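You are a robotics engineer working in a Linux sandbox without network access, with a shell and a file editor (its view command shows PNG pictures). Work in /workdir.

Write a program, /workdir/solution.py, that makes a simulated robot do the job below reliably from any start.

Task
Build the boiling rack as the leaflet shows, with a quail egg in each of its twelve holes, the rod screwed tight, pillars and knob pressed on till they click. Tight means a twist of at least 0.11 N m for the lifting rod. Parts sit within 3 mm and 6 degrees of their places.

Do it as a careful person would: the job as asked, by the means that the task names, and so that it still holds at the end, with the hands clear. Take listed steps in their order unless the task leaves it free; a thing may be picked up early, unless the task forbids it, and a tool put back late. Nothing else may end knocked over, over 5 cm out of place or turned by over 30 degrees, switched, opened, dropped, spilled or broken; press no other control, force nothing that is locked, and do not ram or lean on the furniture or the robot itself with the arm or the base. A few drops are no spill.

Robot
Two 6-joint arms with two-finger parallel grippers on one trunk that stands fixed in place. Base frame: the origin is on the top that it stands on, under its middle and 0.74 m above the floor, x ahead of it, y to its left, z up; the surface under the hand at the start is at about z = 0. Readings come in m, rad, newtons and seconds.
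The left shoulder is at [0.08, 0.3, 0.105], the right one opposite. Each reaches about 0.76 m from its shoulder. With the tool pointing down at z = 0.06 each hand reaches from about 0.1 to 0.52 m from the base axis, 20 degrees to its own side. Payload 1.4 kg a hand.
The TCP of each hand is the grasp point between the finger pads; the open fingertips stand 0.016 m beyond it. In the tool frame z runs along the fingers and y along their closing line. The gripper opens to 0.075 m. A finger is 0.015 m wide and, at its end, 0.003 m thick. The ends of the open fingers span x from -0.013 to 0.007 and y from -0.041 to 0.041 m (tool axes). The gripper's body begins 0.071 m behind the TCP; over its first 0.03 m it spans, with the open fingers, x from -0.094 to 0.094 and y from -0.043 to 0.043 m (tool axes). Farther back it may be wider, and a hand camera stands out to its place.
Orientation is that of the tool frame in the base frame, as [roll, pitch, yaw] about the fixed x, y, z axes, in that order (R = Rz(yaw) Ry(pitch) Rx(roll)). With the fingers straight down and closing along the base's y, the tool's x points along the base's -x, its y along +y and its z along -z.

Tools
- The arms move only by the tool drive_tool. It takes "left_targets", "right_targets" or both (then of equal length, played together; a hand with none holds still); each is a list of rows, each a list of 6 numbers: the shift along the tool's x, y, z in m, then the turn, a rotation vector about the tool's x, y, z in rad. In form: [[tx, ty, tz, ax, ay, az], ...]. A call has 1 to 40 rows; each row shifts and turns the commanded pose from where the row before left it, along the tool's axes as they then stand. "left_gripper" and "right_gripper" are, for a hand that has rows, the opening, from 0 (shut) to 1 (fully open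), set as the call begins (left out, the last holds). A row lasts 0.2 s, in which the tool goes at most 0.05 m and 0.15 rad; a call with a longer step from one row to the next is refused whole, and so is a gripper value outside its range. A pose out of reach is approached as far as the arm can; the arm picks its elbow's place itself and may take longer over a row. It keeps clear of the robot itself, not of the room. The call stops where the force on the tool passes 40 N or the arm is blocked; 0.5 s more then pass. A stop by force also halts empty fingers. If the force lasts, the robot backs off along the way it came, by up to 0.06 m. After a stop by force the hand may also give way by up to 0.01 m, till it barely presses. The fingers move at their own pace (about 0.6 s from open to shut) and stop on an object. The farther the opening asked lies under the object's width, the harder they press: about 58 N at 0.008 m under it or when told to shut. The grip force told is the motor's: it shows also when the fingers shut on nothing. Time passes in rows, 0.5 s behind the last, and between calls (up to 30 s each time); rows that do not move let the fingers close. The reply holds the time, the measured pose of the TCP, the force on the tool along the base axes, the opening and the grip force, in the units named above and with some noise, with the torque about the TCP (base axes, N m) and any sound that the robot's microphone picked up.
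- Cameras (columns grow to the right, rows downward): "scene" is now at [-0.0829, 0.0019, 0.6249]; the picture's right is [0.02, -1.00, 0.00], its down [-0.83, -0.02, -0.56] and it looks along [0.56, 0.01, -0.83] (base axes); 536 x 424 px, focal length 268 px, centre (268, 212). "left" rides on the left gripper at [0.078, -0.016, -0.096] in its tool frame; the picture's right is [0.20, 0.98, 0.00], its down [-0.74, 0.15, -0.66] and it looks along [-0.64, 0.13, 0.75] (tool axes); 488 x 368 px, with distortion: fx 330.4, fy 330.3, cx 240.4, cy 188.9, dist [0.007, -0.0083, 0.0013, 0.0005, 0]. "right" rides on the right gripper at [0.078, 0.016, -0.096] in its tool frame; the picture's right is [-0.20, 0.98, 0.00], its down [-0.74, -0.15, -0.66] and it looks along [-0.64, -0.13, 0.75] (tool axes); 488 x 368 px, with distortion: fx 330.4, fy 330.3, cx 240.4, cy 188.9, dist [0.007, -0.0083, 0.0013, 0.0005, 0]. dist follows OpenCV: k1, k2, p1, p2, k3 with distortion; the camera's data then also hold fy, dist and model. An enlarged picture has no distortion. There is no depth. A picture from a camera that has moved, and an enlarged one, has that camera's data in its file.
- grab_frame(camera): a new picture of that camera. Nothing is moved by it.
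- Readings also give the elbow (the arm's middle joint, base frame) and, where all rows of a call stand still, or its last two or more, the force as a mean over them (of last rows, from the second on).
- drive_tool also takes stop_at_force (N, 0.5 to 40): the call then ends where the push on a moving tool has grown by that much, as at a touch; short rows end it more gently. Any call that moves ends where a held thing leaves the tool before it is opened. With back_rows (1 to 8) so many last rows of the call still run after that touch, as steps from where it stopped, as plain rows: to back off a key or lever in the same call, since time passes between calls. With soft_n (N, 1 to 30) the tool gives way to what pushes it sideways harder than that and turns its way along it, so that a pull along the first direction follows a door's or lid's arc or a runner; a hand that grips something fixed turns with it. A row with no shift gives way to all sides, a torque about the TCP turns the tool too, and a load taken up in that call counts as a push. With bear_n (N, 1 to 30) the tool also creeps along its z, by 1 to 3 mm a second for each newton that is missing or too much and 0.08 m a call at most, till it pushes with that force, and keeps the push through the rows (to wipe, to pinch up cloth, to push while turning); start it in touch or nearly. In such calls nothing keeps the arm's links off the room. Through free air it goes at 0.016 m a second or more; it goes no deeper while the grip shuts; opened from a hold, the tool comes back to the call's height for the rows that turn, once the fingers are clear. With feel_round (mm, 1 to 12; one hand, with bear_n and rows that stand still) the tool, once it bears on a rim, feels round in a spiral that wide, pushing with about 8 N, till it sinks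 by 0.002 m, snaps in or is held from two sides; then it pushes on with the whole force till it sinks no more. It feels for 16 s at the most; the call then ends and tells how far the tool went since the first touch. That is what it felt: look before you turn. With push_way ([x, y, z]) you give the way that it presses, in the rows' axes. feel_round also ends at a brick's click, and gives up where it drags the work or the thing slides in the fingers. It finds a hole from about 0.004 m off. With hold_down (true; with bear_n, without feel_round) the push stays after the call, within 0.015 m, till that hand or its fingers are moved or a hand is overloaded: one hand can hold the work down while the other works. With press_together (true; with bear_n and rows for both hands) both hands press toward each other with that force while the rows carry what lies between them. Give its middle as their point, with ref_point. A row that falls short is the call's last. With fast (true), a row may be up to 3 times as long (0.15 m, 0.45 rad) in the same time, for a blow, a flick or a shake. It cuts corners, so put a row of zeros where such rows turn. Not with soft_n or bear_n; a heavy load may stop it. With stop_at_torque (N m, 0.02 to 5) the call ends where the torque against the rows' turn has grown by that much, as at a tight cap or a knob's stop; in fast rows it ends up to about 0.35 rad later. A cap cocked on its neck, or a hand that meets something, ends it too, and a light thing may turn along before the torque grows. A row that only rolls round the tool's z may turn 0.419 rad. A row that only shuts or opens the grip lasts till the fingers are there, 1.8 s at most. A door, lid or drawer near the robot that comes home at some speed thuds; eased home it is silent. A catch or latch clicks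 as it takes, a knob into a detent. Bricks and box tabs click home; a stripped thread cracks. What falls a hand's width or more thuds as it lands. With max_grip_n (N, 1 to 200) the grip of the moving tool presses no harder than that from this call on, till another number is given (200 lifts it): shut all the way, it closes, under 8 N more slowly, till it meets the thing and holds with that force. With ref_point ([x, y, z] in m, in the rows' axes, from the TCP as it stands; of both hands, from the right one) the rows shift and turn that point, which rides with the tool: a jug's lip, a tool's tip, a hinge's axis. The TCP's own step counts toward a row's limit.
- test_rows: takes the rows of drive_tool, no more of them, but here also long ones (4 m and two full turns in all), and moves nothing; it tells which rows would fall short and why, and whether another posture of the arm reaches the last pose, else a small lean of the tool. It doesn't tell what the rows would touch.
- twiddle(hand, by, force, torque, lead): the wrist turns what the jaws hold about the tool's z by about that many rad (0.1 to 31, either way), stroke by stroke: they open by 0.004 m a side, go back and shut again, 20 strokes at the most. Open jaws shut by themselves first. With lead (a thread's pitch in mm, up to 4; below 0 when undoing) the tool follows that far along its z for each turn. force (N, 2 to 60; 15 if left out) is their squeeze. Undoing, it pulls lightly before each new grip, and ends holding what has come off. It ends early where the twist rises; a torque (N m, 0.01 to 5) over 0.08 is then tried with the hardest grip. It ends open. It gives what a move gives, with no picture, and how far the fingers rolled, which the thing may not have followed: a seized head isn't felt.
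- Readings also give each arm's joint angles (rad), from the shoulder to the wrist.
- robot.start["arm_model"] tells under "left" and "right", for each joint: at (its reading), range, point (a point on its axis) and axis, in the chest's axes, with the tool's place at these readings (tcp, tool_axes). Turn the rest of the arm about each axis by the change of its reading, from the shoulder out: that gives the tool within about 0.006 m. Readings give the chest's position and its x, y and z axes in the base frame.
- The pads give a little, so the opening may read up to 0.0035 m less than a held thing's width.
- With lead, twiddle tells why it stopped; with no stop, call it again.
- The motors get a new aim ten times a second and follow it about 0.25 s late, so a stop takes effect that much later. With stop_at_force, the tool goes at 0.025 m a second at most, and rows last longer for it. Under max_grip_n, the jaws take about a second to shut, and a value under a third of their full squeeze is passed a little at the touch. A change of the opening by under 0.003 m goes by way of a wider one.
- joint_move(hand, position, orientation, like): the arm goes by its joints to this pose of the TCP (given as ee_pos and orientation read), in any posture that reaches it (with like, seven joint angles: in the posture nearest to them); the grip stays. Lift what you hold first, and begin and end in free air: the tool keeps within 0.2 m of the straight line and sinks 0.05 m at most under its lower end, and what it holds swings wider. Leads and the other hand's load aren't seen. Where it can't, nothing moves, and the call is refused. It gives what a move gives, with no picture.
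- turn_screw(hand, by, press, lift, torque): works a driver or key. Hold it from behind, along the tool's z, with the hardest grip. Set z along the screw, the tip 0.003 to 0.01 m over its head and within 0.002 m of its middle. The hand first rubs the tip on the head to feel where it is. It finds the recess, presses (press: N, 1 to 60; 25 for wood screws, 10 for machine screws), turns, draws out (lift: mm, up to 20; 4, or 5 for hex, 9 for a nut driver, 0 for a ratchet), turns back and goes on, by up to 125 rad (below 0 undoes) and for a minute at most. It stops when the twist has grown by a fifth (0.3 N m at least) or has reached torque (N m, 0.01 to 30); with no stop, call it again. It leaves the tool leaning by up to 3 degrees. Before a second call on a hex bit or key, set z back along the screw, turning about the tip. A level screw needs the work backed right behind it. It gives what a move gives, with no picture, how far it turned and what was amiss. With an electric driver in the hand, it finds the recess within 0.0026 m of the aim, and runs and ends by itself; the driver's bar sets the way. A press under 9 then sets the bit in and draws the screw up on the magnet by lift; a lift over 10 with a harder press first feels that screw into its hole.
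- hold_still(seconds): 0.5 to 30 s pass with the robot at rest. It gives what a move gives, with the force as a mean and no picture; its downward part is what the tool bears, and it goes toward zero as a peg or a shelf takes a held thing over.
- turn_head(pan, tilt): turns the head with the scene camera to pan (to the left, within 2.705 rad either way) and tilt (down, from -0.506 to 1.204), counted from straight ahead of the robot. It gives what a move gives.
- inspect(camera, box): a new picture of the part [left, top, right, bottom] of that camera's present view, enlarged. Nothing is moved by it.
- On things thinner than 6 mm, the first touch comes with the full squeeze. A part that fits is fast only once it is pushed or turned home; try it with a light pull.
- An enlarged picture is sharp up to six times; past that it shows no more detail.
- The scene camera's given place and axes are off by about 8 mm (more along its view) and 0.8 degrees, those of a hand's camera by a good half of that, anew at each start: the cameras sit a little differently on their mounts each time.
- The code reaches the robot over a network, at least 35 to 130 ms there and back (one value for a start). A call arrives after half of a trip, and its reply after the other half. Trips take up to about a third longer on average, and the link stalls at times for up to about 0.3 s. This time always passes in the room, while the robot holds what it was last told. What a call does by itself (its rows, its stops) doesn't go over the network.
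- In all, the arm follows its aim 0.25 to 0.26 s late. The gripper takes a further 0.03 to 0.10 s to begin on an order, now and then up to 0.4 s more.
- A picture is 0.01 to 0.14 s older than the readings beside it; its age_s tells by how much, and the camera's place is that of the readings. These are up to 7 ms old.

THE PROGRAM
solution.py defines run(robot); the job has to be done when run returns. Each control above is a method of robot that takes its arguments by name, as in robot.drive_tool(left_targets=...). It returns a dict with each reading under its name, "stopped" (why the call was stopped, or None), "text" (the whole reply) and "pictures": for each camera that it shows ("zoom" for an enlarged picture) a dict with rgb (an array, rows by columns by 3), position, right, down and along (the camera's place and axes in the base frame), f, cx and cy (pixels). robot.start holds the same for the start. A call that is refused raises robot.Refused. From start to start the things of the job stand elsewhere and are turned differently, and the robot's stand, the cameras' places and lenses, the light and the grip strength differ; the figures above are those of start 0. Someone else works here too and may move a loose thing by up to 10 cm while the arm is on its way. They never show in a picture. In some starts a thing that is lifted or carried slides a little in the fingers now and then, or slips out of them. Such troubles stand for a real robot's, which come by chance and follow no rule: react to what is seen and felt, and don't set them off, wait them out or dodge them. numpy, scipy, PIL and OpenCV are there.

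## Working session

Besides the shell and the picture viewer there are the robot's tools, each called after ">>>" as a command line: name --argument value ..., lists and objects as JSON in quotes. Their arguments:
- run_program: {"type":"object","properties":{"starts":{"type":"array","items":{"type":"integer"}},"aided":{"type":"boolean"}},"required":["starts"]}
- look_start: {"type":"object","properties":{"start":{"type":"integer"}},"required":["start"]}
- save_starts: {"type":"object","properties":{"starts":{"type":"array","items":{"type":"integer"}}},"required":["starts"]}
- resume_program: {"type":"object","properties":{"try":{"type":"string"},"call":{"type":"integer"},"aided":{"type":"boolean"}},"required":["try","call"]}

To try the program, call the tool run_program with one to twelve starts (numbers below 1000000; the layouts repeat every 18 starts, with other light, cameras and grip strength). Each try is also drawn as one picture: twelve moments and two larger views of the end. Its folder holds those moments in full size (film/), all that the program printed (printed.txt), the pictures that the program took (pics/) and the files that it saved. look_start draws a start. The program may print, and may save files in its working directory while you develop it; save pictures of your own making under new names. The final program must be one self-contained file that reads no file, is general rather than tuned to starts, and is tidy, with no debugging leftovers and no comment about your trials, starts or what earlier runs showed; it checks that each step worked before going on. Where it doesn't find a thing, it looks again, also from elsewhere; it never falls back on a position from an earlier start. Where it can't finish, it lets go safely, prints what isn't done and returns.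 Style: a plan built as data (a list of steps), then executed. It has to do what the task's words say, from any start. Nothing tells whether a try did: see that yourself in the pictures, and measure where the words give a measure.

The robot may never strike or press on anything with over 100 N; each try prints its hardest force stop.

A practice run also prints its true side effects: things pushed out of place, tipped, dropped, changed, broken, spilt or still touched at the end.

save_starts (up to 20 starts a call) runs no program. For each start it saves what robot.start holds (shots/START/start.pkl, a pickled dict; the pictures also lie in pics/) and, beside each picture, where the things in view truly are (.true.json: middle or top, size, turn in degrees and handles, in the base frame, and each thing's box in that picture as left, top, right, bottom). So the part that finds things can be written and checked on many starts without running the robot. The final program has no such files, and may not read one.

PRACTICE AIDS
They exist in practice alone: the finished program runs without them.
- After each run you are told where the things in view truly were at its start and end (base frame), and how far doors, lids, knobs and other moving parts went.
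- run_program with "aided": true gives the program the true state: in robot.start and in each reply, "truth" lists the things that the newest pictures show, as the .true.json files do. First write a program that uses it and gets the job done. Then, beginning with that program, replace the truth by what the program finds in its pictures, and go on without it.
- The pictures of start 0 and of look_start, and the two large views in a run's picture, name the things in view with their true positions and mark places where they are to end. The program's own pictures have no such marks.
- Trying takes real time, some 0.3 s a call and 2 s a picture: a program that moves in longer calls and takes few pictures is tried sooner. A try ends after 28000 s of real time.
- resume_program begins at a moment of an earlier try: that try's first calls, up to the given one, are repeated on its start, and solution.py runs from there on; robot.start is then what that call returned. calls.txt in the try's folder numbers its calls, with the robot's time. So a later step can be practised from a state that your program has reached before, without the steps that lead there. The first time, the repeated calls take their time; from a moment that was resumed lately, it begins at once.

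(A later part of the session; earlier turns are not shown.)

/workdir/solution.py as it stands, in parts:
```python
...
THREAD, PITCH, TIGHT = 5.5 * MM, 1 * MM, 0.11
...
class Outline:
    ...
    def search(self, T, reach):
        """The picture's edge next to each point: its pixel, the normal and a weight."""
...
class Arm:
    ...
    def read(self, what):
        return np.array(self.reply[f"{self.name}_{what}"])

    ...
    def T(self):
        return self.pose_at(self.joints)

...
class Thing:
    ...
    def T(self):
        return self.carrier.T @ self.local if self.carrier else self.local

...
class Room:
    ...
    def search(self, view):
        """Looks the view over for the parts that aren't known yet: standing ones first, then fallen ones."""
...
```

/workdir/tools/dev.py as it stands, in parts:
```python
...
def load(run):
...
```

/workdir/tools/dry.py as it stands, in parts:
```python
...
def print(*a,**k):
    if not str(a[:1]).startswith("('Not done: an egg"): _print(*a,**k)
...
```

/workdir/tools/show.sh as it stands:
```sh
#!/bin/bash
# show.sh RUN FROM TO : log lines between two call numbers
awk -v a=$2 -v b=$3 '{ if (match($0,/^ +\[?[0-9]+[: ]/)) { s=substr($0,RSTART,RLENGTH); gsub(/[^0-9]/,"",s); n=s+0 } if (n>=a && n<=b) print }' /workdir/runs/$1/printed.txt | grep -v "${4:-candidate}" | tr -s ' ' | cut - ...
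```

```bash
cd /workdir; cat src/50*
```

```text
# ---------------------------------------------------------------- the things on the table

class Thing:
    """A part at the pose T. Once it has a carrier (a plate or an arm), it moves with that."""

    def __init__(self, shape, T):
        self.shape, self.carrier, self.local, self.speckles, self.taken_from = shape, None, T, None, T

    @property
    def T(self):
        return self.carrier.T @ self.local if self.carrier else self.local

    @T.setter
    def T(self, T):
        self.local = inv(self.carrier.T) @ T if self.carrier else T

    def attach(self, carrier):
        T, self.carrier = self.T, carrier
        self.T = T

    @property
    def fallen(self):
        return bool(tilt(self.T) > 1)

    @property
    def in_cup(self):
        return self.shape is EGG and not self.carrier and not self.fallen

    @property
    def middle(self):
        return apply(self.T, UP * self.shape.height / 2)

    def cloud(self):
        return apply(self.T, self.shape.cloud)

    def cover(self, margin=0.5 * MM):
        into_thing, middle = inv(self.T), self.middle
        extent = norm(self.cloud() - middle, axis=1).max() + margin

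        def inside(points):
            near = abs(points[..., 0] - middle[0]) < extent
            near[near] = self.shape.contains(apply(into_thing, points[near]), margin)
            return near
        return inside


def find_plates(robot, wide):
    """The base and the upper tier as the head camera sees them, by their shapes."""
    found = {}
    for guess in plate_guesses(wide, pose([0.35, 0, 0.01]), 0.55, count=4):
        view = enlarge(robot, wide, guess[:3, 3], 0.09)
        guess = plate_guesses(view, guess, 0.02, (0.96, 1, 1.04))[0]
        fit = Fit([view], BASE, guess, slack(0.03, 0.03, 0.05, 0.1), reach=4 * MM)
        fit = Fit([view], BASE, fit.T, slack(0.03, 0.03, 0.05, 0.1))
        if fit.share < 0.6:
            continue
        dbg("plate", fit.share, Fit([view], HUB, fit.T, slack(0.3 * MM)).agreement())
        turns = [fit.T, fit.T @ pose(turn=UP * 60 * DEG)]
        if Fit([view], HUB, fit.T, slack(0.3 * MM)).agreement() > 0.33:
            fits = [Fit([view], TIER, T, slack(0.03, 0.03, 0.05, 0.1)) for T in turns]
            found.setdefault(TIER, max(fits, key=lambda f: f.count).T)
        else:
            pegs = [sum(Outline(view, PEG, T @ pose(place)).score(T @ pose(place), np.zeros((1, 3))).mean()
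                        for place in PEG_PLACES) for T in turns]
            found.setdefault(BASE, turns[np.argmax(pegs)])
        if len(found) == 2:
            break
    return found


def spot(view, shape, lie, least):
    """(score, pose) wherever the view shows the outline of the shape, in the pose lie but for a level shift."""
    middle = apply(lie, UP * shape.height / 2)
    pad, (width, height) = view.size[1] // 2, view.size
    maps = np.pad(view.edge_maps, ((0, 0), (pad, pad), (pad, pad)))
    score = np.zeros((height, width), np.float32)
    for rows in np.array_split(np.arange(height), height // 60):
        for columns in np.array_split(np.arange(width), width // 60):
            centre = np.array([columns.mean(), rows.mean()])
            T = moved(lie, view.on_level(centre, middle[2]) - middle)
            if norm(T[:3, 3] - view.eye) > 1.2:
                continue
            outline = Outline(view, shape, T, spacing=2)
            offsets = np.round(outline.pixels(T) - centre).astype(int).clip(-pad, pad) + pad + [columns[0], rows[0]]
            total = sum(maps[d, y:y + len(rows), x:x + len(columns)] for d, (x, y) in zip(outline.directions(T), offsets))
            score[rows[0]:rows[-1] + 1, columns[0]:columns[-1] + 1] = total / max(len(offsets), 20)
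    peaks = np.argwhere((score > least) & (score == cv2.dilate(score, np.ones((11, 11)))))
    return [(score[y, x], moved(lie, view.on_level([x, y], middle[2]) - middle)) for y, x in peaks]


def looks_like(view, shape, T):
    """Whether the colours on and around a thing at T suit this shape."""
    level = (0.6 if shape is EGG else 0.75) * shape.height
    body = np.vstack([ring(part * shape.radius, around(12), level) for part in (0.3, 0.55, 0.75)])
    red, green, blue = np.percentile(sample(view.smooth, view.project(apply(T, body))), 68, axis=0)
    if shape is EGG:
        cup = np.median(sample(view.smooth[..., 1], view.project(apply(T, ring(18 * MM, around(24))))))
        cream = 0.75 * red < green and blue < (view.wood_blueness + 0.38) * red and red > 70
        return green > 230 or cream and (green > 1.15 * cup or tilt(T) > 1)
    on_wood = sample(view.wood, view.project(ring(shape.radius + 9 * MM, around(24)) + T[:3, 3])).mean() > 0.3
    if shape is KNOB:
        return on_wood and green < (0.65 if red > 240 else 0.5) * red
    table = np.percentile(sample(view.smooth[..., 0], view.project(ring(0.035, around(24)) + T[:3, 3])), 60)
    return on_wood and green > 0.55 * red and red > 0.5 * table and (tilt(T) < 1 or stands_out(view, shape, T))


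def stands_out(view, shape, T):
    """Whether a thing at T fills a patch that has wood all round it. Upright metal doesn't: it mirrors the wood."""
    outside = np.ones(view.wood.shape, np.uint8)
    cv2.fillConvexPoly(outside, cv2.convexHull(view.project(apply(T, shape.cloud)).round().astype(np.int32)), 0)
    distance = cv2.distanceTransform(outside, cv2.DIST_L2, 3) / view.scale(T[:3, 3])
    patch, border = view.wood[distance == 0], view.wood[(distance > 0) & (distance < 8 * MM)]
    return patch.size > 0 and border.mean() - patch.mean() > (0.62 if shape is PILLAR else 0.35)


def tipped(shape, bearing, angle):
    """The pose of a part on the table that is tipped by this angle toward this bearing."""
    T = pose(turn=UP * bearing) @ pose(turn=[0, angle, 0])
    return moved(T, -UP * apply(T, shape.cloud)[:, 2].min())


def lying(shape, bearing):
    return tipped(shape, bearing, {KNOB: 70.4, ROD: 85.2}.get(shape, 90) * DEG)


class Room:
    """What is known of the table: the parts, and the places where something else may stand."""
    BEARINGS = np.arange(-100, 101) * DEG
    WANTED = {EGG: 12, KNOB: 1, ROD: 1, PILLAR: 3}

    def __init__(self, robot):
        self.robot, self.chance = robot, np.random.default_rng(0)
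        self.arms = [Arm(robot, "left"), Arm(robot, "right")]
        self.things, self.cups, self.grips_tried, self.base, self.tier = [], [], [], None, None
        self.wide, self.horizon, self.wood, self.bare, self.explained, self.clutter = None, None, 0, False, False, None

    def look(self, point, radius):
        return enlarge(self.robot, self.wide, point, radius)

    def all_of(self, shape):
        return [thing for thing in self.things if thing.shape is shape]

    def loose(self, shape):
        return [thing for thing in self.all_of(shape) if not thing.carrier]

    def mounted(self):
        return [thing for thing in self.things if thing.carrier and thing.carrier is self.base]

    def vacant(self, seat):
        return all(norm((thing.local - seat)[:3, 3]) > 0.012 for thing in self.mounted())

    @property
    def top_plate(self):
        return self.tier if self.tier in self.mounted() else self.base

    def missing(self):
        return [shape for shape, count in self.WANTED.items() if len(self.all_of(shape)) < count]

    def near(self, point, radius, but=()):
        return [t for t in self.things if t not in but and norm((t.middle - point)[:2]) < radius + t.shape.radius]

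    def on_plate(self, point, but=()):
        return any(isinstance(thing.shape, Plate) for thing in self.near(point, 5 * MM, but))

    def covers(self, point, but=()):
        """Tests for all that may hide something at this point."""
        cups = [cup for cup in self.cups if norm((cup.middle - point)[:2]) < 0.075]
        return [thing.cover() for thing in self.near(point, 0.13, but) + cups] + [arm.cover() for arm in self.arms]

    def level(self):
        """Finds both plates, and sets the head camera's pose right by the level base. Tells whether it could."""
        wide = grab(self.robot, "scene", self.wide and self.wide.T)
        plates = find_plates(self.robot, wide)
        if len(plates) < 2:
            return False
        correction = np.eye(4) if self.wide else levelled(plates[BASE], BASE_TOP) @ inv(plates[BASE])
        self.wide, wide.T = wide, correction @ wide.T
        self.base = Thing(BASE, levelled(correction @ plates[BASE], BASE_TOP))
        self.tier = Thing(TIER, levelled(correction @ plates[TIER], Plate.thickness))
        self.things = [self.base, self.tier]
        return True

    def fit_plate(self, view, plate):
        covers = self.covers(plate.middle, but=[plate])
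        guess = Fit([view], plate.shape, plate.T, slack(0.01, 0.3 * MM, 0.003, 0.05), covers, 5 * MM).T
        give = slack(0.01, 0, 0, 0.05) if plate is self.base else slack(0.01, 2 * MM, 0.01, 0.05)
        return Fit([view], plate.shape, guess, give, covers, 1.5 * MM)

    def see_plate(self, plate):
        """The exact pose of a plate, by the head camera."""
        fit = self.fit_plate(self.look(plate.middle, 0.085), plate)
        dbg("head sees", plate.shape.name, fit.share, fit.count, between(plate.T, fit.T) * [1e3, 1e3, 1e3, 57.3, 57.3, 57.3])
        if fit.share < 0.35 or fit.count < (25 if plate is self.base else 60):
            raise Trouble(f"the head camera doesn't find the {plate.shape.name}")
        return fit.T

    def refind(self, plate, span):
        """Looks for a plate that may have been shifted and turned, with all that is fitted to it. Tells if found."""
        body, found = plate.carrier or plate, []
        before, offset = body.T, inv(plate.T) @ body.T
        guesses = [plate.T] + plate_guesses(self.look(plate.middle, span + 0.08), plate.T, span, count=2)
        for guess in [guess for guess in guesses if not self.on_plate(guess[:3, 3], but=[plate, body])]:
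            view = self.look(guess[:3, 3], 0.09)
            for turn in wrapped(around(6)):
                body.T = guess @ pose(turn=UP * turn) @ offset
                fit = self.fit_plate(view, plate)
                body.T = fit.T @ offset
                marks = [Thing(boss, plate.T @ pose(place)) for place, boss in plate.shape.bosses]
                marks += [thing for thing in self.things if thing.carrier is body and thing is not plate]
                signs = sum(Fit([view], mark.shape, mark.T, slack(0.3 * MM), reach=MM).agreement() for mark in marks)
                found += [(fit.count / 100 + signs - 0.15 * abs(turn), body.T)] * (fit.share > 0.55)
        body.T = levelled(distinct(found, 1)[0], before[2, 3]) if found else before
        dbg("REFOUND", plate.shape.name, between(before, body.T) * [1e3, 1e3, 1e3, 57.3, 57.3, 57.3])
        return bool(found)

    def refresh(self):
        """Finds the rack and the loose parts anew, for any of them may have been moved."""
        self.things = [thing for thing in self.things if thing.carrier or isinstance(thing.shape, Plate)]
        for plate in [self.top_plate] + self.loose(TIER):
            if not any(self.refind(plate, span) for span in (0.12, 0.3)):
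                raise Trouble(f"the head camera doesn't find the {plate.shape.name}")
        self.survey()

    def survey(self):
        self.map_table()
        self.search(self.wide)
        self.map_clutter()

    def map_table(self):
        """Notes how far the wood of the table is seen to reach."""
        self.wide = wide = grab(self.robot, "scene", self.wide.T)
        _, labels, stats, _ = cv2.connectedComponentsWithStats(
            cv2.morphologyEx(wide.wood, cv2.MORPH_OPEN, np.ones((5, 5))).astype(np.uint8))
        self.wood = np.maximum(self.wood, labels == 1 + np.argmax(stats[1:, cv2.CC_STAT_AREA])).astype(np.float32)
        spans = np.arange(0.1, 1.2, 0.004)
        rays = wide.eye * [1, 1, 0] + ring(spans, self.BEARINGS[:, None])
        self.horizon = median_filter(((sample(self.wood, wide.project(rays)) > 0.5) * spans).max(1), 5)

    def beyond(self, points):
        """How far points lie past the end of the bare table, where a leaflet or a wall begins."""
        offset = np.moveaxis(points - self.wide.eye, -1, 0)
        return np.hypot(*offset[:2]) - np.interp(heading(offset), self.BEARINGS, self.horizon)

    def map_clutter(self):
        """Marks, with a margin, where the head camera sees neither the table top nor parts in their holders."""
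        ground, (red, green, _) = self.wide.ground(), np.moveaxis(self.wide.smooth + 2, -1, 0)
        pale = green / red > 0.94 * np.median((green / red)[self.wood > 0.5])
        lit = green > 0.6 * cv2.medianBlur(self.wide.rgb, 31)[..., 1]
        self.bare = (self.wide.wood > 0.5) & pale & lit
        self.explained |= self.bare
        for thing in filter(lambda thing: not thing.carrier, self.things):
            holder = 0.21 if thing.shape is ROD else max(thing.shape.radius + 0.02, 0.075)
            self.explained |= norm(ground - thing.T[:3, 3], axis=-1) < holder
        unknown = ~self.explained & (self.beyond(ground) < -0.01) & (ground[..., 0] > 0.14)
        unknown = cv2.morphologyEx(unknown.astype(np.uint8), cv2.MORPH_OPEN, np.ones((3, 3)))
        angle = cv2.distanceTransform(1 - unknown, cv2.DIST_L2, 3) / self.wide.focal[0]
        self.clutter = np.clip((0.045 - angle) / 0.025, 0, 1).astype(np.float32)

    def risk(self, points):
        """A measure for how far these points stray among things that were not measured."""
        low = np.clip((0.17 - points[:, 2]) / 0.04, 0, 1)
        past = np.maximum(self.beyond(points) + 0.015 - 0.1 * points[:, 2], 0)
        return past.max() / 0.01 + 3 * (low * sample(self.clutter, self.wide.project(points))).max()

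    def tiles(self, view):
        """Enlarged pictures that together show what the view has of the table within the arms' reach."""
        ground = view.ground()
        size = view.size * min(view.focal[0] / view.eye[2] / 1500, 0.6)
        reach = np.min([norm(ground - arm.points[0], axis=-1) for arm in self.arms], 0)
        todo = (view.wood > 0.5) & (self.beyond(ground) < 0) & (reach < 0.66) & (ground[..., 0] > 0.03)
        corners = np.vstack([np.argwhere(todo)[:, ::-1], view.size // 2])
        low, high = np.clip([corners.min(0) - [0, 0.2 * size[1]], corners.max(0) - size], 0, view.size - size)
        xs, ys = (np.linspace(a, b, int(abs(b - a) / (0.8 * s)) + 2).astype(int) for a, b, s in zip(low, high, size))
        return [zoom(self.robot, view, np.array([x, y]), size) for x in xs for y in ys
                if todo[y:y + int(size[1]), x:x + int(size[0])].mean() > 0.04]

    def search(self, view):
        """Looks the view over for the parts that aren't known yet: standing ones first, then fallen ones."""
        tiles = self.tiles(view) if self.missing() else []
        for shape in self.missing():
            self.confirm(view, tiles, shape, [pose(UP * {EGG: EGG_IN_CUP, ROD: BOARD_TOP}.get(shape, 0))])
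        if ROD in self.missing():
            self.confirm(view, tiles, ROD, [pose(UP * BOARD_TOP, turn) for angle in (5, 10)
                                            for turn in ring(angle * DEG, around(angle + 2))])
        tiles = [tile.reduced(0.7) for tile in tiles]
        for shape in self.missing():
            bearings = around({PILLAR: 36, ROD: 72}.get(shape, 18))
            self.confirm(view, tiles, shape, [lying(shape, bearing) for bearing in bearings])

    def confirm(self, wide, tiles, shape, lies):
        """Takes a closer look at each place where the shape seems to lie so, and notes those where it does."""
        least = {EGG: 0.3, KNOB: 0.25}.get(shape, 0.2 if tilt(lies[0]) < 1 else 0.16)
        seen = [(score, T) for view in tiles for lie in lies for score, T in spot(view, shape, lie, least)
                if self.beyond(T[:3, 3]) < 0.012 and looks_like(view, shape, T)]
        fresh = [T for T in distinct(seen, 0.015) if self.unclaimed(Thing(shape, T))]
        wanted, found = self.WANTED[shape] - len(self.all_of(shape)), []
        for T in fresh[:wanted + 8 + len(lies) // 2]:
            thing = Thing(shape, T)
            view = enlarge(self.robot, wide, thing.middle, 0.7 * shape.height)
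            covers = self.covers(thing.middle) + [Thing(CUP, T).cover()] * thing.in_cup
            give = slack(5 * MM, 0, 0.05 * (shape is ROD), 0.17 * thing.fallen)
            fit = max((locate(view, shape, turned_about(thing.middle, turn) @ T, 5 * MM, give, covers)
                       for turn in around(1 + thing.fallen)), key=lambda fit: fit.merit)
            dbg("candidate", shape.name, tilt(fit.T) / DEG, heading(fit.T[:, 2]) / DEG, fit.T[:3, 3] * 1000, "score", max(s for s, U in seen if U is T), "share", fit.share, fit.count, "agree", fit.agreement(), "across", fit.merit_across() if fit.count else 0)
            merit, count = (1.05, 20) if shape is EGG else (0.95, 45)
            if fit.merit > merit and fit.count > count and fit.merit_across() > 0.74:
                found.append((fit.merit, fit.T))
            if len(distinct([pair for pair in found if pair[0] > 1.15], 0.02)) >= wanted:
                break
        for T in distinct(found, 0.01):
            if shape in self.missing() and self.unclaimed(Thing(shape, T)):
                self.things.append(Thing(shape, T))
                if self.things[-1].in_cup:
                    self.cups = [cup for cup in self.cups if norm((cup.T - T)[:3, 3]) > 0.02] + [Thing(CUP, T)]

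    def unclaimed(self, thing):
        """Whether neither a known thing nor one of the robot's posts is at this one's place."""
        middle, radius = thing.middle, thing.shape.radius
        return not (norm((POSTS[:, :3] - middle)[:, :2], axis=1).min() < 0.065 or self.on_plate(middle)
                    or any(other.cover(radius / 2)(middle[None])[0] for other in self.near(middle, 0.9 * radius)))

    def bare_spots(self):
        """Places on the table with nothing near them."""
        spots = grid(0.5, 0.025).reshape(-1, 3) + [0.65, 0, 0]
        around_each = self.wide.project(spots[:, None] + np.vstack([ring(r, around(12)) for r in (0.015, 0.03, 0.045)]))
        bare = (sample(self.bare - self.clutter, around_each).min(1) > 0.5) & self.wide.shows(around_each).all(1)
        return spots[bare & (cKDTree(self.obstacles()[:, :2]).query(spots[:, :2])[0] > 0.055)]

    def obstacles(self, but=()):
        """Points on all that is known to stand on the table."""
        return np.vstack([thing.cloud() for thing in self.things + self.cups if thing not in but])
```

```bash
cd /workdir; cat tools/build.sh; ls tools; grep -n "def dbg_save" -A22 solution.py | head -60; grep -n "def sight_plate" -A40 src/60*
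```

```text
#!/bin/bash
# build.sh            -> clean solution.py (dbg lines stripped)
# build.sh dev [exp]  -> with logging wrapper (and an experiment that overrides run)
cd /workdir
if [ "$1" = dev ]; then cat src/[0-9]*.py $2 tools/logwrap.py > solution.py; else cat src/[0-9]*.py | grep -v '^\s*dbg(' > solution.py; fi
python3 -m py_compile solution.py && wc -l solution.py
brief.py
build.sh
calls.py
cands.py
cases.py
changes.py
clutter.py
data0.py
dev.py
dry.py
eggs.py
embed.py
fit0.py
kin0.py
logwrap.py
mont.py
mosaic.py
pic.py
plates.py
refine.py
refit.py
relocate.py
replate.py
replay.py
seatstats.py
setin.py
show.sh
slides.py
stats.py
strays.py
sub.py
survey.py
truthroom.py
1982:def dbg_save(room, extra=None):
1983-    for k in ("smooth", "blueness", "greyness", "edge_maps", "wood"): room.wide.__dict__.pop(k, None)
1984-    for t in room.things: t.last_seen = None
1985-    f = _io.BytesIO(); _P(f).dump((room, extra))
1986-    open(f"state_{len(_R.log) - 1}.bin", "wb").write(_zlib.compress(f.getvalue()))
1987-def dbg_load(robot):
1988-    class U(_pickle.Unpickler):
1989-        def persistent_load(s, k): return robot if k == "robot" else globals()[k]
1990-    room, extra = U(_io.BytesIO(_zlib.decompress(_b64.b64decode(_STATE)))).load()
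1991-    now = robot.start
1992-    robot.start = _pickle.loads(_zlib.decompress(_b64.b64decode(_START)))
1993-    robot.log[0] = ("start", {}, robot.start)
1994-    for arm in room.arms:
1995-        arm.__dict__ = {**Arm(robot, arm.name).__dict__, **arm.__dict__}
1996-    room.__dict__ = {**Room(robot).__dict__, **room.__dict__}
1997-    return room, extra
1998-def dbg_truth(room, point, name=""):
1999-    ts = [t for t in _R.truth or [] if name in t["name"]]
2000-    if ts:
2001-        t = min(ts, key=lambda t: norm(np.array(t["centre"]) - point))
2002-        extra = ""
2003-        if "fresh" in t["name"]:
2004-            a = abs(t["tilt"] - 90) * DEG; b = np.arange(0, 40) * DEG; lean = np.hypot(a, b)
61:def sight_plate(room, arm, plate, view, rough=False):
62-    """Sets the pose of the hand camera's view right by the plate's holes. Tells whether it could."""
63-    fit = locate_plate(view, plate.shape, plate.T, 0.07 if rough else 8 * MM, room.covers(plate.middle, but=[plate]))
64-    dbg("sight", plate.shape.name, "share", fit.share, fit.count, between(plate.T, fit.T) * [1e3, 1e3, 1e3, 57.3, 57.3, 57.3]) if rough or fit.share < 0.8 else None
65-    if fit.share < 0.55 or fit.count < 40:
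66-        return False
67-    view.T = plate.T @ inv(fit.T) @ view.T
68-    return True
69-
70-
71-def viewpoints(room, arm, count):
72-    """Postures, as unlike each other as may be, in which the hand's camera sees a plate from a safe height."""
73-    cloud, chance, found = room.obstacles(), room.chance, []
74-    for plate in [room.base, room.base, room.tier] * 250:
75-        yaw = heading(plate.middle - arm.points[0]) + chance.uniform(-1.6, 1.6)
76-        T = tool_pose([0, 0, 0], yaw, chance.uniform(-0.1, 0.6)) @ pose(turn=[chance.uniform(-0.3, 0.3), 0, 0])
77-        ahead = np.array([chance.uniform(-0.2, 0.2), chance.uniform(-0.25, -0.15), 1]) * chance.uniform(0.2, 0.3)
78-        T = moved(T, plate.middle - apply(T @ arm.mount, ahead))
79-        if T[2, 3] > 0.085 and room.risk(arm.hull(T)) < 0.3 and clearance(arm, T, FULL_OPENING, cloud) > 0.05:
80-            q = arm.solve(T, 0.1)
81-            found += [] if q is None or arm.hazard(q) else [(q, plate)]
82-    chosen = found[:1]
83-    while len(chosen) < min(count, len(found)):
84-        chosen.append(max(found, key=lambda f: min(norm((f[0] - c[0]) * [2, 2, 1.5, 1, 2, 0.6]) for c in chosen)))
85-    dbg("viewpoints", arm.name, len(found))
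86-    return sorted(chosen, key=lambda c: c[0][5])
87-
88-
89-def calibrate(room, arm):
90-    """Finds the arm's errors from where its camera truly is, by the plates, in several postures."""
91-    sightings, views = [], []
92-    for q, plate in viewpoints(room, arm, 10):
93-        travel(room, arm, q, FULL_OPENING)
94-        arm.rest()
95-        views.append(arm.look())
96-        if sight_plate(room, arm, plate, views[-1], rough=True):
97-            sightings.append((arm.joints, views[-1].T))
98-    park(room, arm)
99-    for plate in (room.base, room.tier):
100-        if norm(between(plate.T, room.see_plate(plate)) * [1, 1, 0, 0, 0, 0.1]) > 2 * MM:
101-            raise Trouble(f"the {plate.shape.name} has been moved")
```

```bash
cd /workdir; export OMP_NUM_THREADS=1; cat > /tmp/knob.py <<'E'
import pickle,glob,numpy as np,re,zlib,io,sys
sys.path.insert(0,'/workdir')
import solution as S
class U(pickle.Unpickler):
    def persistent_load(s,k): return None if k=='robot' else getattr(S,k)
    def find_class(s,m,n):
        return getattr(S,n) if hasattr(S,n) and m not in('numpy','builtins') and not m.startswith(('numpy','scipy')) else super().find_class(m,n)
A=[];B=[]
for d in sorted(glob.glob('/workdir/runs/02[5679]_start*')):
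    txt=open(d+'/printed.txt').read()
    m=re.search(r'(\d+): TIGHT \[(.*?)\]',txt)
    if not m or 'Done: stand six eggs in the upper' not in txt: continue
    tail=txt.split('Done: stand six eggs in the upper')[1]
    n=int(re.search(r'(\d+): saved',tail).group(1))
    room,_=U(io.BytesIO(zlib.decompress(open(f'{d}/state_{n}.bin','rb').read()))).load()
    off=room.base.T[:3,:3]@np.array([float(x) for x in m.group(2).split()])
    rows=[np.array([float(x) for x in r.split()]) for r in re.findall(r'set in \[(.*?)\]',tail)]
    if not rows: continue
    s=rows[-1]
    print(d[-12:],len(rows),'off',off[:2].round(2),'last shift',s.round(2),'if no offset',(s-off)[:2].round(2),'first',rows[0].round(1))
    if s[2]>-7: A.append(s[:2]);B.append((s-off)[:2])
for X in (A,B): X=np.array(X);print(X.mean(0).round(2),np.sqrt((X**2).mean(0)).round(2),np.percentile(np.linalg.norm(X,axis=1),[50,90,100]).round(2))
E
python3 /tmp/knob.py
```

```text
025_start108 1 off [0.05 0.26] last shift [-0.03 -0.21 -4.86] if no offset [-0.08 -0.47] first [-0.  -0.2 -4.9]
025_start109 2 off [ 0.46 -0.74] last shift [ 0.04  0.01 -4.  ] if no offset [-0.42  0.75] first [-0.3  0.  -8.4]
025_start110 1 off [-0.03 -0.53] last shift [-0.01  0.34 -2.35] if no offset [0.02 0.87] first [-0.   0.3 -2.4]
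025_start111 1 off [0.09 0.03] last shift [ 0.33  0.45 -5.39] if no offset [0.24 0.42] first [ 0.3  0.4 -5.4]
025_start113 2 off [ 0.62 -0.35] last shift [ 0.58 -0.26 -2.93] if no offset [-0.04  0.09] first [ 0.1 -0.3 -7. ]
025_start116 2 off [-0.09  0.17] last shift [ 0.23 -0.57 -1.83] if no offset [ 0.32 -0.74] first [-0.1 -0.3 -7.2]
025_start118 1 off [-0.15  0.25] last shift [-0.01 -0.44 -4.33] if no offset [ 0.14 -0.69] first [-0.  -0.4 -4.3]
025_start119 7 off [ 1.29 -0.36] last shift [ 0.81 -0.36 -5.19] if no offset [-0.48  0.  ] first [ -1.8   0.  -10.1]
025_start121 2 off [-0.39 -0.41] last shift [ 0.02  0.07 -2.8 ] if no offset [0.41 0.48] first [-0.4  0.1 -7.6]
025_start122 1 off [ 0.26 -0.49] last shift [ 0.33 -0.09 -3.04] if no offset [0.07 0.4 ] first [ 0.3 -0.1 -3. ]
025_start124 2 off [0.85 0.96] last shift [ 0.29  0.27 -5.46] if no offset [-0.56 -0.69] first [ 0.   0.  -8.4]
025_start125 5 off [ 0.9  -0.29] last shift [ 0.5   0.26 -1.08] if no offset [-0.4   0.55] first [-0.7  0.1 -9.1]
026_start200 1 off [ 0.37 -0.93] last shift [-0.2   0.05 -2.31] if no offset [-0.57  0.98] first [-0.2  0.  -2.3]
026_start201 1 off [ 0.6  -0.32] last shift [-0.    0.23 -6.24] if no offset [-0.6   0.55] first [-0.   0.2 -6.2]
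026_start202 2 off [0.62 0.49] last shift [ 0.31 -0.03 -4.29] if no offset [-0.31 -0.52] first [-0.3 -0.5 -8.7]
026_start203 8 off [ 1.68 -0.71] last shift [ 0.74  0.13 -3.42] if no offset [-0.94  0.84] first [ -1.8  -1.  -10.1]
026_start204 1 off [ 0.41 -0.58] last shift [-0.24 -0.48 -2.51] if no offset [-0.65  0.1 ] first [-0.2 -0.5 -2.5]
026_start205 1 off [ 0.79 -0.39] last shift [ 0.62  0.04 -5.97] if no offset [-0.17  0.43] first [ 0.6  0.  -6. ]
026_start206 1 off [ 0.18 -0.71] last shift [-0.44 -0.36 -4.11] if no offset [-0.62  0.35] first [-0.4 -0.4 -4.1]
026_start207 1 off [-0.04 -0.75] last shift [-0.3  -0.37 -5.97] if no offset [-0.26  0.38] first [-0.3 -0.4 -6. ]
026_start208 1 off [-0.27 -0.44] last shift [-0.38 -0.39 -2.62] if no offset [-0.11  0.05] first [-0.4 -0.4 -2.6]
026_start209 2 off [ 0.89 -0.26] last shift [ 0.61  0.45 -4.33] if no offset [-0.28  0.71] first [-0.3 -0.1 -8.7]
026_start215 3 off [0.99 0.35] last shift [ 0.54  0.23 -2.99] if no offset [-0.45 -0.12] first [-0.1  0.5 -8.6]
027_start210 1 off [ 0.07 -0.71] last shift [-0.31 -0.72 -1.24] if no offset [-0.38 -0.01] first [-0.3 -0.7 -1.2]
027_start211 3 off [0.57 0.11] last shift [ 0.39  0.58 -5.77] if no offset [-0.18  0.47] first [-0.2 -0.  -8.7]
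027_start212 3 off [0.97 0.04] last shift [ 0.28  0.43 -1.48] if no offset [-0.69  0.39] first [-0.2  0.1 -8.6]
027_start213 1 off [-0.04 -0.34] last shift [ 0.16  0.24 -4.81] if no offset [0.2  0.58] first [ 0.2  0.2 -4.8]
027_start214 1 off [-0.15 -0.03] last shift [-0.01  0.16 -6.2 ] if no offset [0.14 0.19] first [-0.   0.2 -6.2]
027_start216 1 off [-0.35 -1.07] last shift [ 0.2  -0.53 -1.37] if no offset [0.55 0.54] first [ 0.2 -0.5 -1.4]
027_start217 3 off [ 0.62 -0.8 ] last shift [ 0.71  0.09 -1.59] if no offset [0.09 0.89] first [-0.1 -0.4 -8.8]
027_start219 2 off [ 0.26 -0.32] last shift [ 0.29  0.31 -2.68] if no offset [0.03 0.63] first [ 0.1 -0.2 -8.1]
027_start221 1 off [ 0.44 -1.08] last shift [-0.05 -0.54 -6.95] if no offset [-0.49  0.54] first [-0.  -0.5 -7. ]
027_start224 2 off [ 0.4  -1.55] last shift [ 0.04 -0.87 -2.54] if no offset [-0.36  0.68] first [-0.4 -0.5 -8.5]
027_start226 1 off [-0.51  0.29] last shift [-0.62 -0.09 -3.7 ] if no offset [-0.11 -0.38] first [-0.6 -0.1 -3.7]
027_start232 1 off [-0.21 -0.4 ] last shift [-0.2  -1.   -5.73] if no offset [ 0.01 -0.6 ] first [-0.2 -1.  -5.7]
029_start218 1 off [ 1.13 -1.22] last shift [-0.06 -0.38 -5.83] if no offset [-1.19  0.84] first [-0.1 -0.4 -5.8]
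029_start224 91 off [ 3.08 -4.4 ] last shift [ -0.04  -1.28 -10.02] if no offset [-3.12  3.12] first [ -0.1  -0.7 -10.2]
029_start225 1 off [ 0.58 -0.08] last shift [ 0.12  0.42 -6.04] if no offset [-0.46  0.5 ] first [ 0.1  0.4 -6. ]
029_start227 5 off [ 1.69 -0.4 ] last shift [ 0.8   0.21 -4.15] if no offset [-0.89  0.61] first [-1.5 -0.8 -9.9]
029_start228 1 off [ 0.67 -0.8 ] last shift [-0.67 -0.89 -1.24] if no offset [-1.34 -0.09] first [-0.7 -0.9 -1.2]
029_start229 2 off [ 0.52 -0.78] last shift [ 0.76  0.38 -4.95] if no offset [0.24 1.16] first [-0.1 -0.2 -8.7]
029_start233 2 off [0.43 0.26] last shift [ 0.74  0.35 -1.33] if no offset [0.31 0.09] first [ 0.4  0.2 -8.1]
029_start234 2 off [ 0.05 -1.03] last shift [-0.21 -0.08 -1.63] if no offset [-0.26  0.95] first [-0.5 -0.5 -8.2]
029_start235 2 off [ 0.73 -0.31] last shift [ 0.49 -0.2  -2.86] if no offset [-0.24  0.11] first [ 0.4 -0.7 -8.2]
029_start239 1 off [ 0.25 -0.6 ] last shift [-0.19  0.11 -6.93] if no offset [-0.44  0.71] first [-0.2  0.1 -6.9]
029_start242 3 off [ 0.22 -1.23] last shift [ 0.58 -0.74 -1.63] if no offset [0.36 0.49] first [ -0.5   1.9 -10.1]
029_start250 1 off [0.47 0.05] last shift [-0.12 -0.21 -5.02] if no offset [-0.59 -0.26] first [-0.1 -0.2 -5. ]
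[ 0.16 -0.09] [0.42 0.41] [0.54 0.86 1.11]
[-0.25  0.3 ] [0.48 0.57] [0.67 1.1  1.45]
```

```bash
cd /workdir; tools/show.sh 029_start233 860 945 "candidate\|stops so\|speckles\|pick error" 150; echo ------; tools/show.sh 029_start234 758 800 "candidate\|stops so\|speckles" 150; echo -----; tools/show.sh 029_start235 0 330 "candidate\|stops so\|speckles\|pick error\|see \|line up\|set in" 150 | head -60
```

```text
 860: see egg share 0.85 142 agree 0.577 off [0.14 0.6 0.87 0. 0. 0. ] pinch [-0.64 -0.47 10.49]
 861: EGG LEFT 2.811 0.457 None
 862: MOUNTED egg None
 862: plan egg [0.25 0.2 0.02] 8.17 right [90. 48.] [ 0.31 -0.11 0.06]
 865: see egg share 0.681 79 agree 0.52 off [-0.53 2.37 2.42 -0. -0. 0. ] pinch [37.29 -0.11 45.46]
 867: see egg share 0.822 97 agree 0.541 off [-0.63 -1.56 0.23 0. 0. -0. ] pinch [-0.25 -1.18 10.34]
 869: see egg share 0.835 101 agree 0.533 off [-0.3 0.5 0.81 0. 0. 0. ] pinch [-1.31 -0.15 10.59]
 870: gripped 25.5 12.0
 872: see egg share 0.797 114 agree 0.606 off [-0.36 1.01 -0.02 0. 0. 0. ] pinch [-2. 0.21 11.38]
 872: travel right option 16 cost 2.216
 874: see egg share 0.66 93 agree 0.513 off [ 0.2 0.23 -0.09 0. 0. 0. ] pinch [-2.07 0.3 11.6 ]
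 875: line up [-4.44 2.02] air 34.917 turn [ 0.1 0.26 -0. ]
 877: sight upper tier share 0.545 108 [-1.56 1.05 -0.66 -0.06 -0.12 -0.19]
Trouble in the step 'stand six eggs in the upper tier': the rack isn't where it was
 885: REFOUND upper tier [0.53 1.21 0. 0. 0. 0.41]
 901: see egg share 0.629 90 agree 0.515 off [ 0.06 0.03 -0. 0. 0. 0. ] pinch [-2.12 0.31 11.65]
 902: line up [0.62 0.74] air 35.024 turn [-0.66 -0.41 0. ]
 904: sight upper tier share 0.556 114 [-0.55 -0.78 -1.12 -0.15 -0.09 -0.31]
 904: line up [-0.83 0.25] air 2.967 turn [ 0.1 -0.47 0. ]
 906: sight upper tier share 0.449 88 [ 0.98 -0.34 -2.17 -0.17 -0.08 -0.19]
Trouble in the step 'stand six eggs in the upper tier': the rack isn't where it was
 912: see egg share 0.764 110 agree 0.534 off [-0.51 -0.69 0.1 0. -0. 0. ] pinch [-1.66 0.34 10.95]
 923: REFOUND upper tier [2.25 0.84 0. 0. 0. 0.68]
 938: plan egg [0.25 0.2 0.02] 6.264 right [75. 30.] [ 0.31 -0.11 0.06]
 940: see egg share 0.828 111 agree 0.569 off [-1.16 1.08 2.54 0. 0. -0. ] pinch [23.74 3.39 61.36]
 942: see egg share 0.719 97 agree 0.447 off [-1.31 1.26 1.04 0. 0. 0. ] pinch [ 5.62 2.96 23.4 ]
 944: see egg share 0.809 106 agree 0.586 off [-0.12 0.14 0.11 0. -0. 0. ] pinch [ 0.12 2.11 15.07]
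------
 758: set in [-0.1 -0.43 0.51] turn [-0.01 0.05 0. ] lag 4.025 slop 4.677
 760: see egg share 0.88 147 agree 0.637 off [-0.69 -0.31 -0.34 0. 0. -0. ] pinch [-1.53 -2.16 11.13]
 761: EGG LEFT 0.83 1.065 None
 762: MOUNTED egg None
Done: stand six eggs in the upper tier
 762: saved None
 762: plan knob [ 0.55 -0.22 0.01] 3.709 right [75. 30.] [0.27 0.06 0.13]
 766: wider 0.242 0.311 [-8.52 11.42 23.69 0. 0. -0. ]
 766: see knob share 0.191 84 agree 0.051 off [ -3.55 14.73 -10.33 0. -0. 0. ] pinch [ 9.58 8.02 51.94]
Trouble in the step 'press the knob onto the rod': the knob isn't where it should be
 774: REFOUND upper tier [1.51 3.61 0. 0. 0. 0.08]
 788: plan knob [ 0.58 -0.31 0.01] 2.812 right [ 0. 18.] [0.27 0.06 0.13]
 790: see knob share 0.783 372 agree 0.506 off [-1.98 -1.55 -2.83 -0. 0. -0. ] pinch [13.55 0.53 49.7 ]
 792: see knob share 0.661 360 agree 0.481 off [ 0.1 0.75 1.29 -0. 0. -0. ] pinch [-2.99 0.76 4.19]
 792: pick error [-1.99 0.76 -2.81] turned 0.0
 794: see knob share 0.669 366 agree 0.494 off [-0.28 -0.26 -0.78 -0. 0. -0. ] pinch [-1.48 0.52 6.94]
 794: pick error [-0.48 0.52 -0.06] turned 0.057
 795: gripped 30.6 57.9
 797: see knob share 0.816 394 agree 0.57 off [ 1.51 1.23 3.62 -0.98 -0.12 0. ] pinch [-1.39 0.48 7.52]
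 799: see knob share 0.815 393 agree 0.56 off [-0.05 0.05 -0.03 0.05 0.08 0. ] pinch [-1.4 0.52 7.56]
 800: line up [ 2.28 -0.18] air 28.027 turn [-0.78 -0.07 0. ]
-----
 4: plate 0.992 0.589
 5: plate 1.0 -0.051
 49: viewpoints left 308
 52: sight base share 0.958 432 [ 7.76 -4.54 3.93 -1.77 1.07 -0.85]
 55: sight upper tier share 1.0 468 [ 7.67 -1.62 -0.03 -1.81 0.95 -0.31]
 58: sight base share 0.97 418 [ 9.14 2.4 -1. -0.85 2.13 -0.77]
 61: sight base share 0.97 424 [ 6.96 0.6 -4.45 -0.43 2.13 -0.9 ]
 64: sight upper tier share 0.998 453 [ 6.85 3.47 -6.01 -0.64 2.4 -0.51]
 67: sight base share 0.195 92 [ 26.16 49.44 -5.76 -0.39 1.02 -15.17]
 70: sight base share 0.979 411 [ 70.34 66.67 -7.99 0.39 2.48 -18. ]
 73: sight upper tier share 0.989 436 [ 7.55 -2.55 -2.98 -1.59 1.59 -0.47]
 76: sight base share 0.148 59 [ 92.87 -12.57 -9.38 -0.19 0.7 -18.6 ]
 79: sight upper tier share 0.975 431 [ 7.88 2.9 -8.67 -0.18 2.57 -0.34]
 81: head sees base 0.037 18 [ 3.1 -1.45 -0. -0. 0. 2.57]
Trouble in the step 'look the table over': the head camera doesn't find the base
 85: plate 1.0 -0.075
 86: plate 0.974 0.581
 130: viewpoints left 305
 133: sight base share 0.993 413 [ 9.22 1.76 -4.05 -0.6 1.99 -0.95]
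 136: sight upper tier share 0.904 425 [ 7.8 -4.58 1.77 -1.93 0.66 -0.16]
 139: sight base share 0.993 440 [ 7.23 -3.14 -2.28 -1.22 1.49 -0.83]
 142: sight base share 0.985 471 [ 9.1 0.83 0.92 -1.66 1.44 -0.43]
 145: sight upper tier share 1.0 449 [ 6.17 0.01 -5.84 -0.73 2.08 -0.77]
 148: sight base share 0.984 430 [ 8.89 -3.71 -4.62 -0.35 1.4 -1.25]
 151: sight upper tier share 0.998 458 [ 6.76 -1.89 -3.74 -1.46 1.76 -0.44]
 154: sight upper tier share 1.0 454 [ 8.35 -1.91 -5.02 -0.94 1.79 -0.99]
 157: sight base share 0.981 462 [10.63 3.83 -4.99 0.06 2.39 -0.64]
 160: sight upper tier share 1.0 445 [ 9.23 3.53 -9.22 0.11 2.6 -0.3 ]
 162: head sees base 1.0 491 [-0.27 0.04 0.03 -0.04 -0.05 0. ]
 163: head sees upper tier 1.0 514 [ 0.29 0. -0.12 -0.04 -0.02 0.01]
 163: calibrated left misfit [1.99 2.95 1.1 1.7 1.24 2.6 1.54 2.31 2.3 2.4 ] off [ 1.17 -0.79 -0.53 -1.08 2.13 1.44] sag [-0. 0.02 0.04 0.08 0.04 0. ]
 163: viewpoints right 240
 166: sight base share 0.91 405 [13.4 10.7 4.15 -0.07 -1.2 2.47]
 169: sight base share 0.944 435 [14.63 11.73 5.62 -0.16 -0.91 2.24]
 172: sight upper tier share 0.926 427 [15.05 12.55 8.5 0.59 -1.4 2.11]
 175: sight base share 0.93 388 [18.75 6.38 6.72 -0.59 -1.02 1.65]
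 178: sight upper tier share 0.962 452 [16.66 10.09 8.87 0.06 -1.15 2.2 ]
 181: sight base share 0.972 412 [19.9 2.06 1.73 -0.09 -0.87 2.23]
 184: sight base share 0.974 415 [19.8 7.05 8.92 -0.23 -0.74 2.37]
 187: sight base share 0.971 440 [19.19 1.31 8.63 -0.42 -1.1 1.49]
 190: sight base share 0.961 392 [16.33 3.04 11.07 -0.38 -0.67 2.19]
 193: sight base share 0.963 421 [14.34 -0.06 4.51 -0.21 -0.85 2.44]
 195: head sees base 1.0 491 [-0.27 0.07 0.02 -0.04 -0.05 0.01]
 196: head sees upper tier 1.0 514 [ 0.32 0.04 -0.17 -0.03 -0.03 0.01]
 196: calibrated right misfit [3.98 1.01 2.03 2.53 0.74 2.26 3.47 3.46 4.2 1.41] off [-0.9 -0.89 -0.25 0.41 -0.45 1.43] sag [-0. 0.04 0.02 0.06 0.07 0
Done: look the table over
 196: saved None
 196: plan pillar [ 0.44 -0.12 0.01] inf
 196: plan pillar [ 0.44 -0.12 0.01] 22.452 left [180. -48.] [0.25 0.05 0. ]
 196: plan pillar [0.25 0.05 0.03] 2.291 left [300. 12.] [0.45 0.07 0.01]
 196: plan pillar [ 0.44 -0.12 0.01] 1.691 right [ 0. 90.] [ 0.25 -0.03 0.01]
 196: plan pillar [ 0.44 -0.12 0.01] 22.525 left [180. -48.] [ 0.25 -0.1 0. ]
 196: plan pillar [ 0.25 -0.1 0.03] 2.547 left [300. 12.] [0.45 0.07 0.01]
 196: plan pillar [ 0.44 -0.12 0.01] 2.068 right [ 0. 90.] [ 0.25 -0.1 0.01]
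 196: plan pillar [ 0.44 -0.12 0.01] 22.429 left [180. -48.] [ 0.22 -0.08 0. ]
 196: plan pillar [ 0.22 -0.08 0.03] 2.482 left [300. 12.] [0.45 0.07 0.01]
 196: plan pillar [ 0.44 -0.12 0.01] 1.581 right [ 0. 90.] [ 0.22 -0.08 0.01]
 196: plan pillar [ 0.18 -0.01 0.03] 2.333 left [285. 12.] [0.45 0.07 0.01]
 205: gripped 12.5 56.9
 [221 drive_tool] heard: snap
```

```bash
cd /workdir; python3 tools/pic.py 3 1 029 233:877 233:904 233:906; cat runs/02[5679]_start*/printed.txt | grep -o "sight [a-z ]* share [0-9.]* [0-9]*" | awk '{s=$(NF-1); b=int(s*20)/20; h[b]++} END {for (k in h) print k, h[k]}' | sort -n | tr '\n' ';'; cat src/30*  | sed -n '/^class Fit/,$p'
```

```text
0.05 1;0.1 4;0.15 8;0.2 5;0.25 1;0.4 1;0.5 1;0.55 1;0.65 7;0.7 31;0.75 108;0.8 5;0.85 109;0.9 835;0.95 1913;1 183;class Fit:
    """Lays a shape's edges on those of one or more views.

    slack gives how far the pose may lie from the expected one: three shifts and three turns, in the
    room's axes. T is the fitted pose, share the part of the edges that was found, count their number.
    """

    def __init__(self, views, shape, T, slack, covers=(), reach=2 * MM, expected=None):
        self.T, self.share, self.count = T, 0.0, 0
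        self.outlines = [o for o in (Outline(v, shape, T, covers) for v in views) if len(o.points) > 8]
        if not self.outlines:
            return
        expected = T if expected is None else expected
        prior = np.r_[1 / np.maximum(slack, 1e-6) ** 2, 30]
        swell = 0.0
        for part in (1, 0.7, 0.45, 0.25, 0, 0):
            reaches = [max(2, round(part * reach * o.view.scale(self.T[:3, 3]))) for o in self.outlines]
            found = [o.search(self.T, r) for o, r in zip(self.outlines, reaches)]
            targets, normals, strength = (np.concatenate(each) for each in zip(*found))
            width = np.repeat(reaches, [len(o.points) for o in self.outlines]) / 4
            for _ in range(4):
                error = np.sum((targets - self.pixels(self.T)) * normals, 1) - swell
                slopes = np.c_[self.slopes(normals), np.full(len(error), float(isinstance(shape, Plate)))]
                weight = strength / (1 + (error / width) ** 2) ** 2
                self.information = slopes.T @ (slopes * weight[:, None]) + np.diag(prior)
                pull = slopes.T @ (weight * error) - prior * np.r_[between(expected, self.T), swell]
                step = np.linalg.solve(self.information, pull)
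                self.T, swell = moved(self.T, step[:3], step[3:6]), swell + step[6]
        self.matched = (strength > 0) & (abs(error) < 0.8)
        self.count, self.share = int(self.matched.sum()), float(self.matched.mean())

    def pixels(self, T):
        return np.vstack([outline.pixels(T) for outline in self.outlines])

    def agreement(self):
        return float(np.mean([outline.score(self.T, np.zeros((1, 3))).mean() for outline in self.outlines] or [0]))

    @cached_property
    def merit(self):
        return self.share + self.agreement()

    def merit_across(self):
        """The merit of the edges that run across the shape's axis. A bar or a border has none to match them."""
        outline = self.outlines[0]
        merits = self.matched + outline.score(self.T, np.zeros((1, 3)))[0]
        return np.average(merits, weights=(abs(outline.ways[:, 2]) < 0.5) + 1e-6)

    def slopes(self, normals):
        here = self.pixels(self.T)
        return np.transpose([np.sum((self.pixels(moved(self.T, d[:3], d[3:])) - here) * normals, 1) / 1e-5
                             for d in np.eye(6) * 1e-5])


def slack(across=0.0, up=0.0, tip=0.0, spin=0.0):
    return np.array([across, across, up, tip, tip, spin])


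def ticks(span, step):
    return np.arange(-round(span / step), round(span / step) + 1) * step


def grid(span, step, first=(1, 0, 0), second=(0, 1, 0)):
    return ticks(span, step)[None, :, None] * np.array(first) + ticks(span, step)[:, None, None] * np.array(second)


def locate(view, shape, T, span, give, covers=()):
    """Fits a shape that lies within span of the pose T, from coarse to fine. give is the fit's slack."""
    coarse = view.reduced(2200 / view.scale(T[:3, 3]))
    outline, guess = Outline(coarse, shape, T, covers, 2), T
    if len(outline.points) > 8:
        shifts = grid(span, 0.5 * MM, *(view.T[:3, :2].T if give[2] else np.eye(3)[:2])).reshape(-1, 3)
        middle = apply(T, UP * shape.height / 2)
        starts = [(turned_about(middle, spin) @ T, depth * unit(middle - view.eye))
                  for spin in ticks(give[5], 0.043) for depth in ticks(give[2], 3.5 * MM)]
        start, shift = divmod(np.argmax([outline.score(moved(*each), shifts).mean(1) for each in starts]), len(shifts))
        T, depth = starts[start]
        guess = moved(T, depth + shifts[shift])
    fits = []
    for fit in (Fit([coarse], shape, guess, give, covers, 1.3 * MM), Fit([view], shape, T, give, covers, 1 * MM)):
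        for _ in range(2):
            fit = Fit([view], shape, fit.T, give, covers, 0.5 * MM, expected=moved(T, fit.T[:3, 3] - T[:3, 3]))
            fits.append(fit)
    return max(fits, key=lambda fit: fit.share)


def plate_guesses(view, T, span, scales=(1.0,), count=1):
    """Poses within span of T, in its plane, at which the view shows a disc with six egg holes."""
    cell, half = 2 * MM, 50
    plan = sample(np.sqrt(np.maximum(view.greyness, 0) + 10), view.project(apply(T, grid(span + half * cell, cell))))

    def band(image):
        return cv2.GaussianBlur(image, (0, 0), 1) - cv2.GaussianBlur(image, (0, 0), 4)

    plan, found = band(plan), []
    for scale in scales:
        for angle in np.arange(-30, 30, 5) * DEG:
            cells = apply(pose(turn=-UP * angle), grid(half * cell, cell)) / scale
            holes = norm(cells[:, :, None] - EGG_HOLES, axis=-1).min(-1) <= 10.5 * MM
            metal = (norm(cells, axis=-1) < Plate.radius) & ~holes
            match = cv2.matchTemplate(plan, band(metal.astype(np.float32)), cv2.TM_CCORR_NORMED)
            for _ in range(count):
                _, value, _, at = cv2.minMaxLoc(match)
                cv2.circle(match, at, half, 0, -1)
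                guess = T @ pose([*(np.array(at) - len(match) // 2) * cell, 0], UP * angle)
                guess[:3, 3] = view.eye + (guess[:3, 3] - view.eye) / scale
                found.append((value, guess))
    return distinct(found, 0.1)[:count]


def locate_plate(view, shape, T, span, covers):
    """Fits a plate that lies within span of the pose T."""
    if span > 10 * MM:
        T = plate_guesses(view, T, span, (0.9, 0.95, 1, 1.05, 1.1))[0]
        T = Fit([view], shape, T, slack(0.03, 0.03, 0.12, 0.12), covers, 6 * MM).T
    fits, give = [], slack(0.01, 0.01, 0.04, 0.05)
    for shift in sorted(grid(8 * MM, 4 * MM, *view.T[:3, :2].T).reshape(-1, 3), key=norm)[:21]:
        guess = Fit([view], shape, moved(T, shift), give, covers, 5 * MM).T
        fits.append(Fit([view], shape, guess, give, covers, 1.5 * MM))
        if fits[-1].share > 0.7:
            break
    return max(fits, key=lambda fit: fit.share)


def distinct(scored, gap):
    """Of (score, pose) pairs, the poses from the best down that keep this gap from every better one."""
    kept = []
    for _, T in sorted(scored, key=lambda pair: -pair[0]):
        if all(norm(T[:3, 3] - other[:3, 3]) > gap for other in kept):
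            kept.append(T)
    return kept


class Speckles:
    """The pattern on an egg's shell, which shows how the egg has turned since."""

    def __init__(self, view, T):
        self.pivot = UP * 0.54 * EGG.height
        flat = grid(0.8, 0.05).reshape(-1, 3)
        flat = flat[norm(flat, axis=1) < 0.8]
        sight = along([0, 0, 0], unit(apply(inv(T), view.eye) - self.pivot))
        self.points = EGG.surface(apply(sight, flat + np.outer(np.sqrt(1 - norm(flat, axis=1) ** 2), UP)))
        self.shades = unit(sample(self.pattern(view, T), view.project(apply(T, self.points))))

    @staticmethod
    def pattern(view, T):
        millimetre = view.scale(T[:3, 3]) * MM
        mask = np.zeros(view.rgb.shape[:2], np.float32)
        cv2.fillConvexPoly(mask, cv2.convexHull(Outline(view, EGG, T).pixels(T).astype(np.int32)), 1)
        mask = cv2.erode(mask, np.ones((5, 5)))
        fine, coarse = (cv2.GaussianBlur(np.log(view.smooth[..., 1] + 10) * mask, (0, 0), width * millimetre)
                        / (cv2.GaussianBlur(mask, (0, 0), width * millimetre) + 1e-6) for width in (0.35, 1.2))
        return np.tanh((fine - coarse) / 0.04) * mask

    def match(self, view, T):
        """The pose T, turned till the pattern agrees best with the view, and how well it agrees."""
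        pattern, pivot = self.pattern(view, T), apply(T, self.pivot)
        for span, step in [(20, 4), (3, 1), (0.6, 0.3)]:
            turns = Rotation.from_rotvec(np.stack(np.meshgrid(*[ticks(span, step) * DEG] * 3), -1).reshape(-1, 3))
            spokes = (apply(T, self.points) - pivot) @ turns.inv().as_matrix()
            agreement = unit(sample(pattern, view.project(pivot + spokes))) @ self.shades
            T = pose(pivot, turns[np.argmax(agreement)].as_rotvec()) @ pose(-pivot) @ T
        return T, agreement.max()
```

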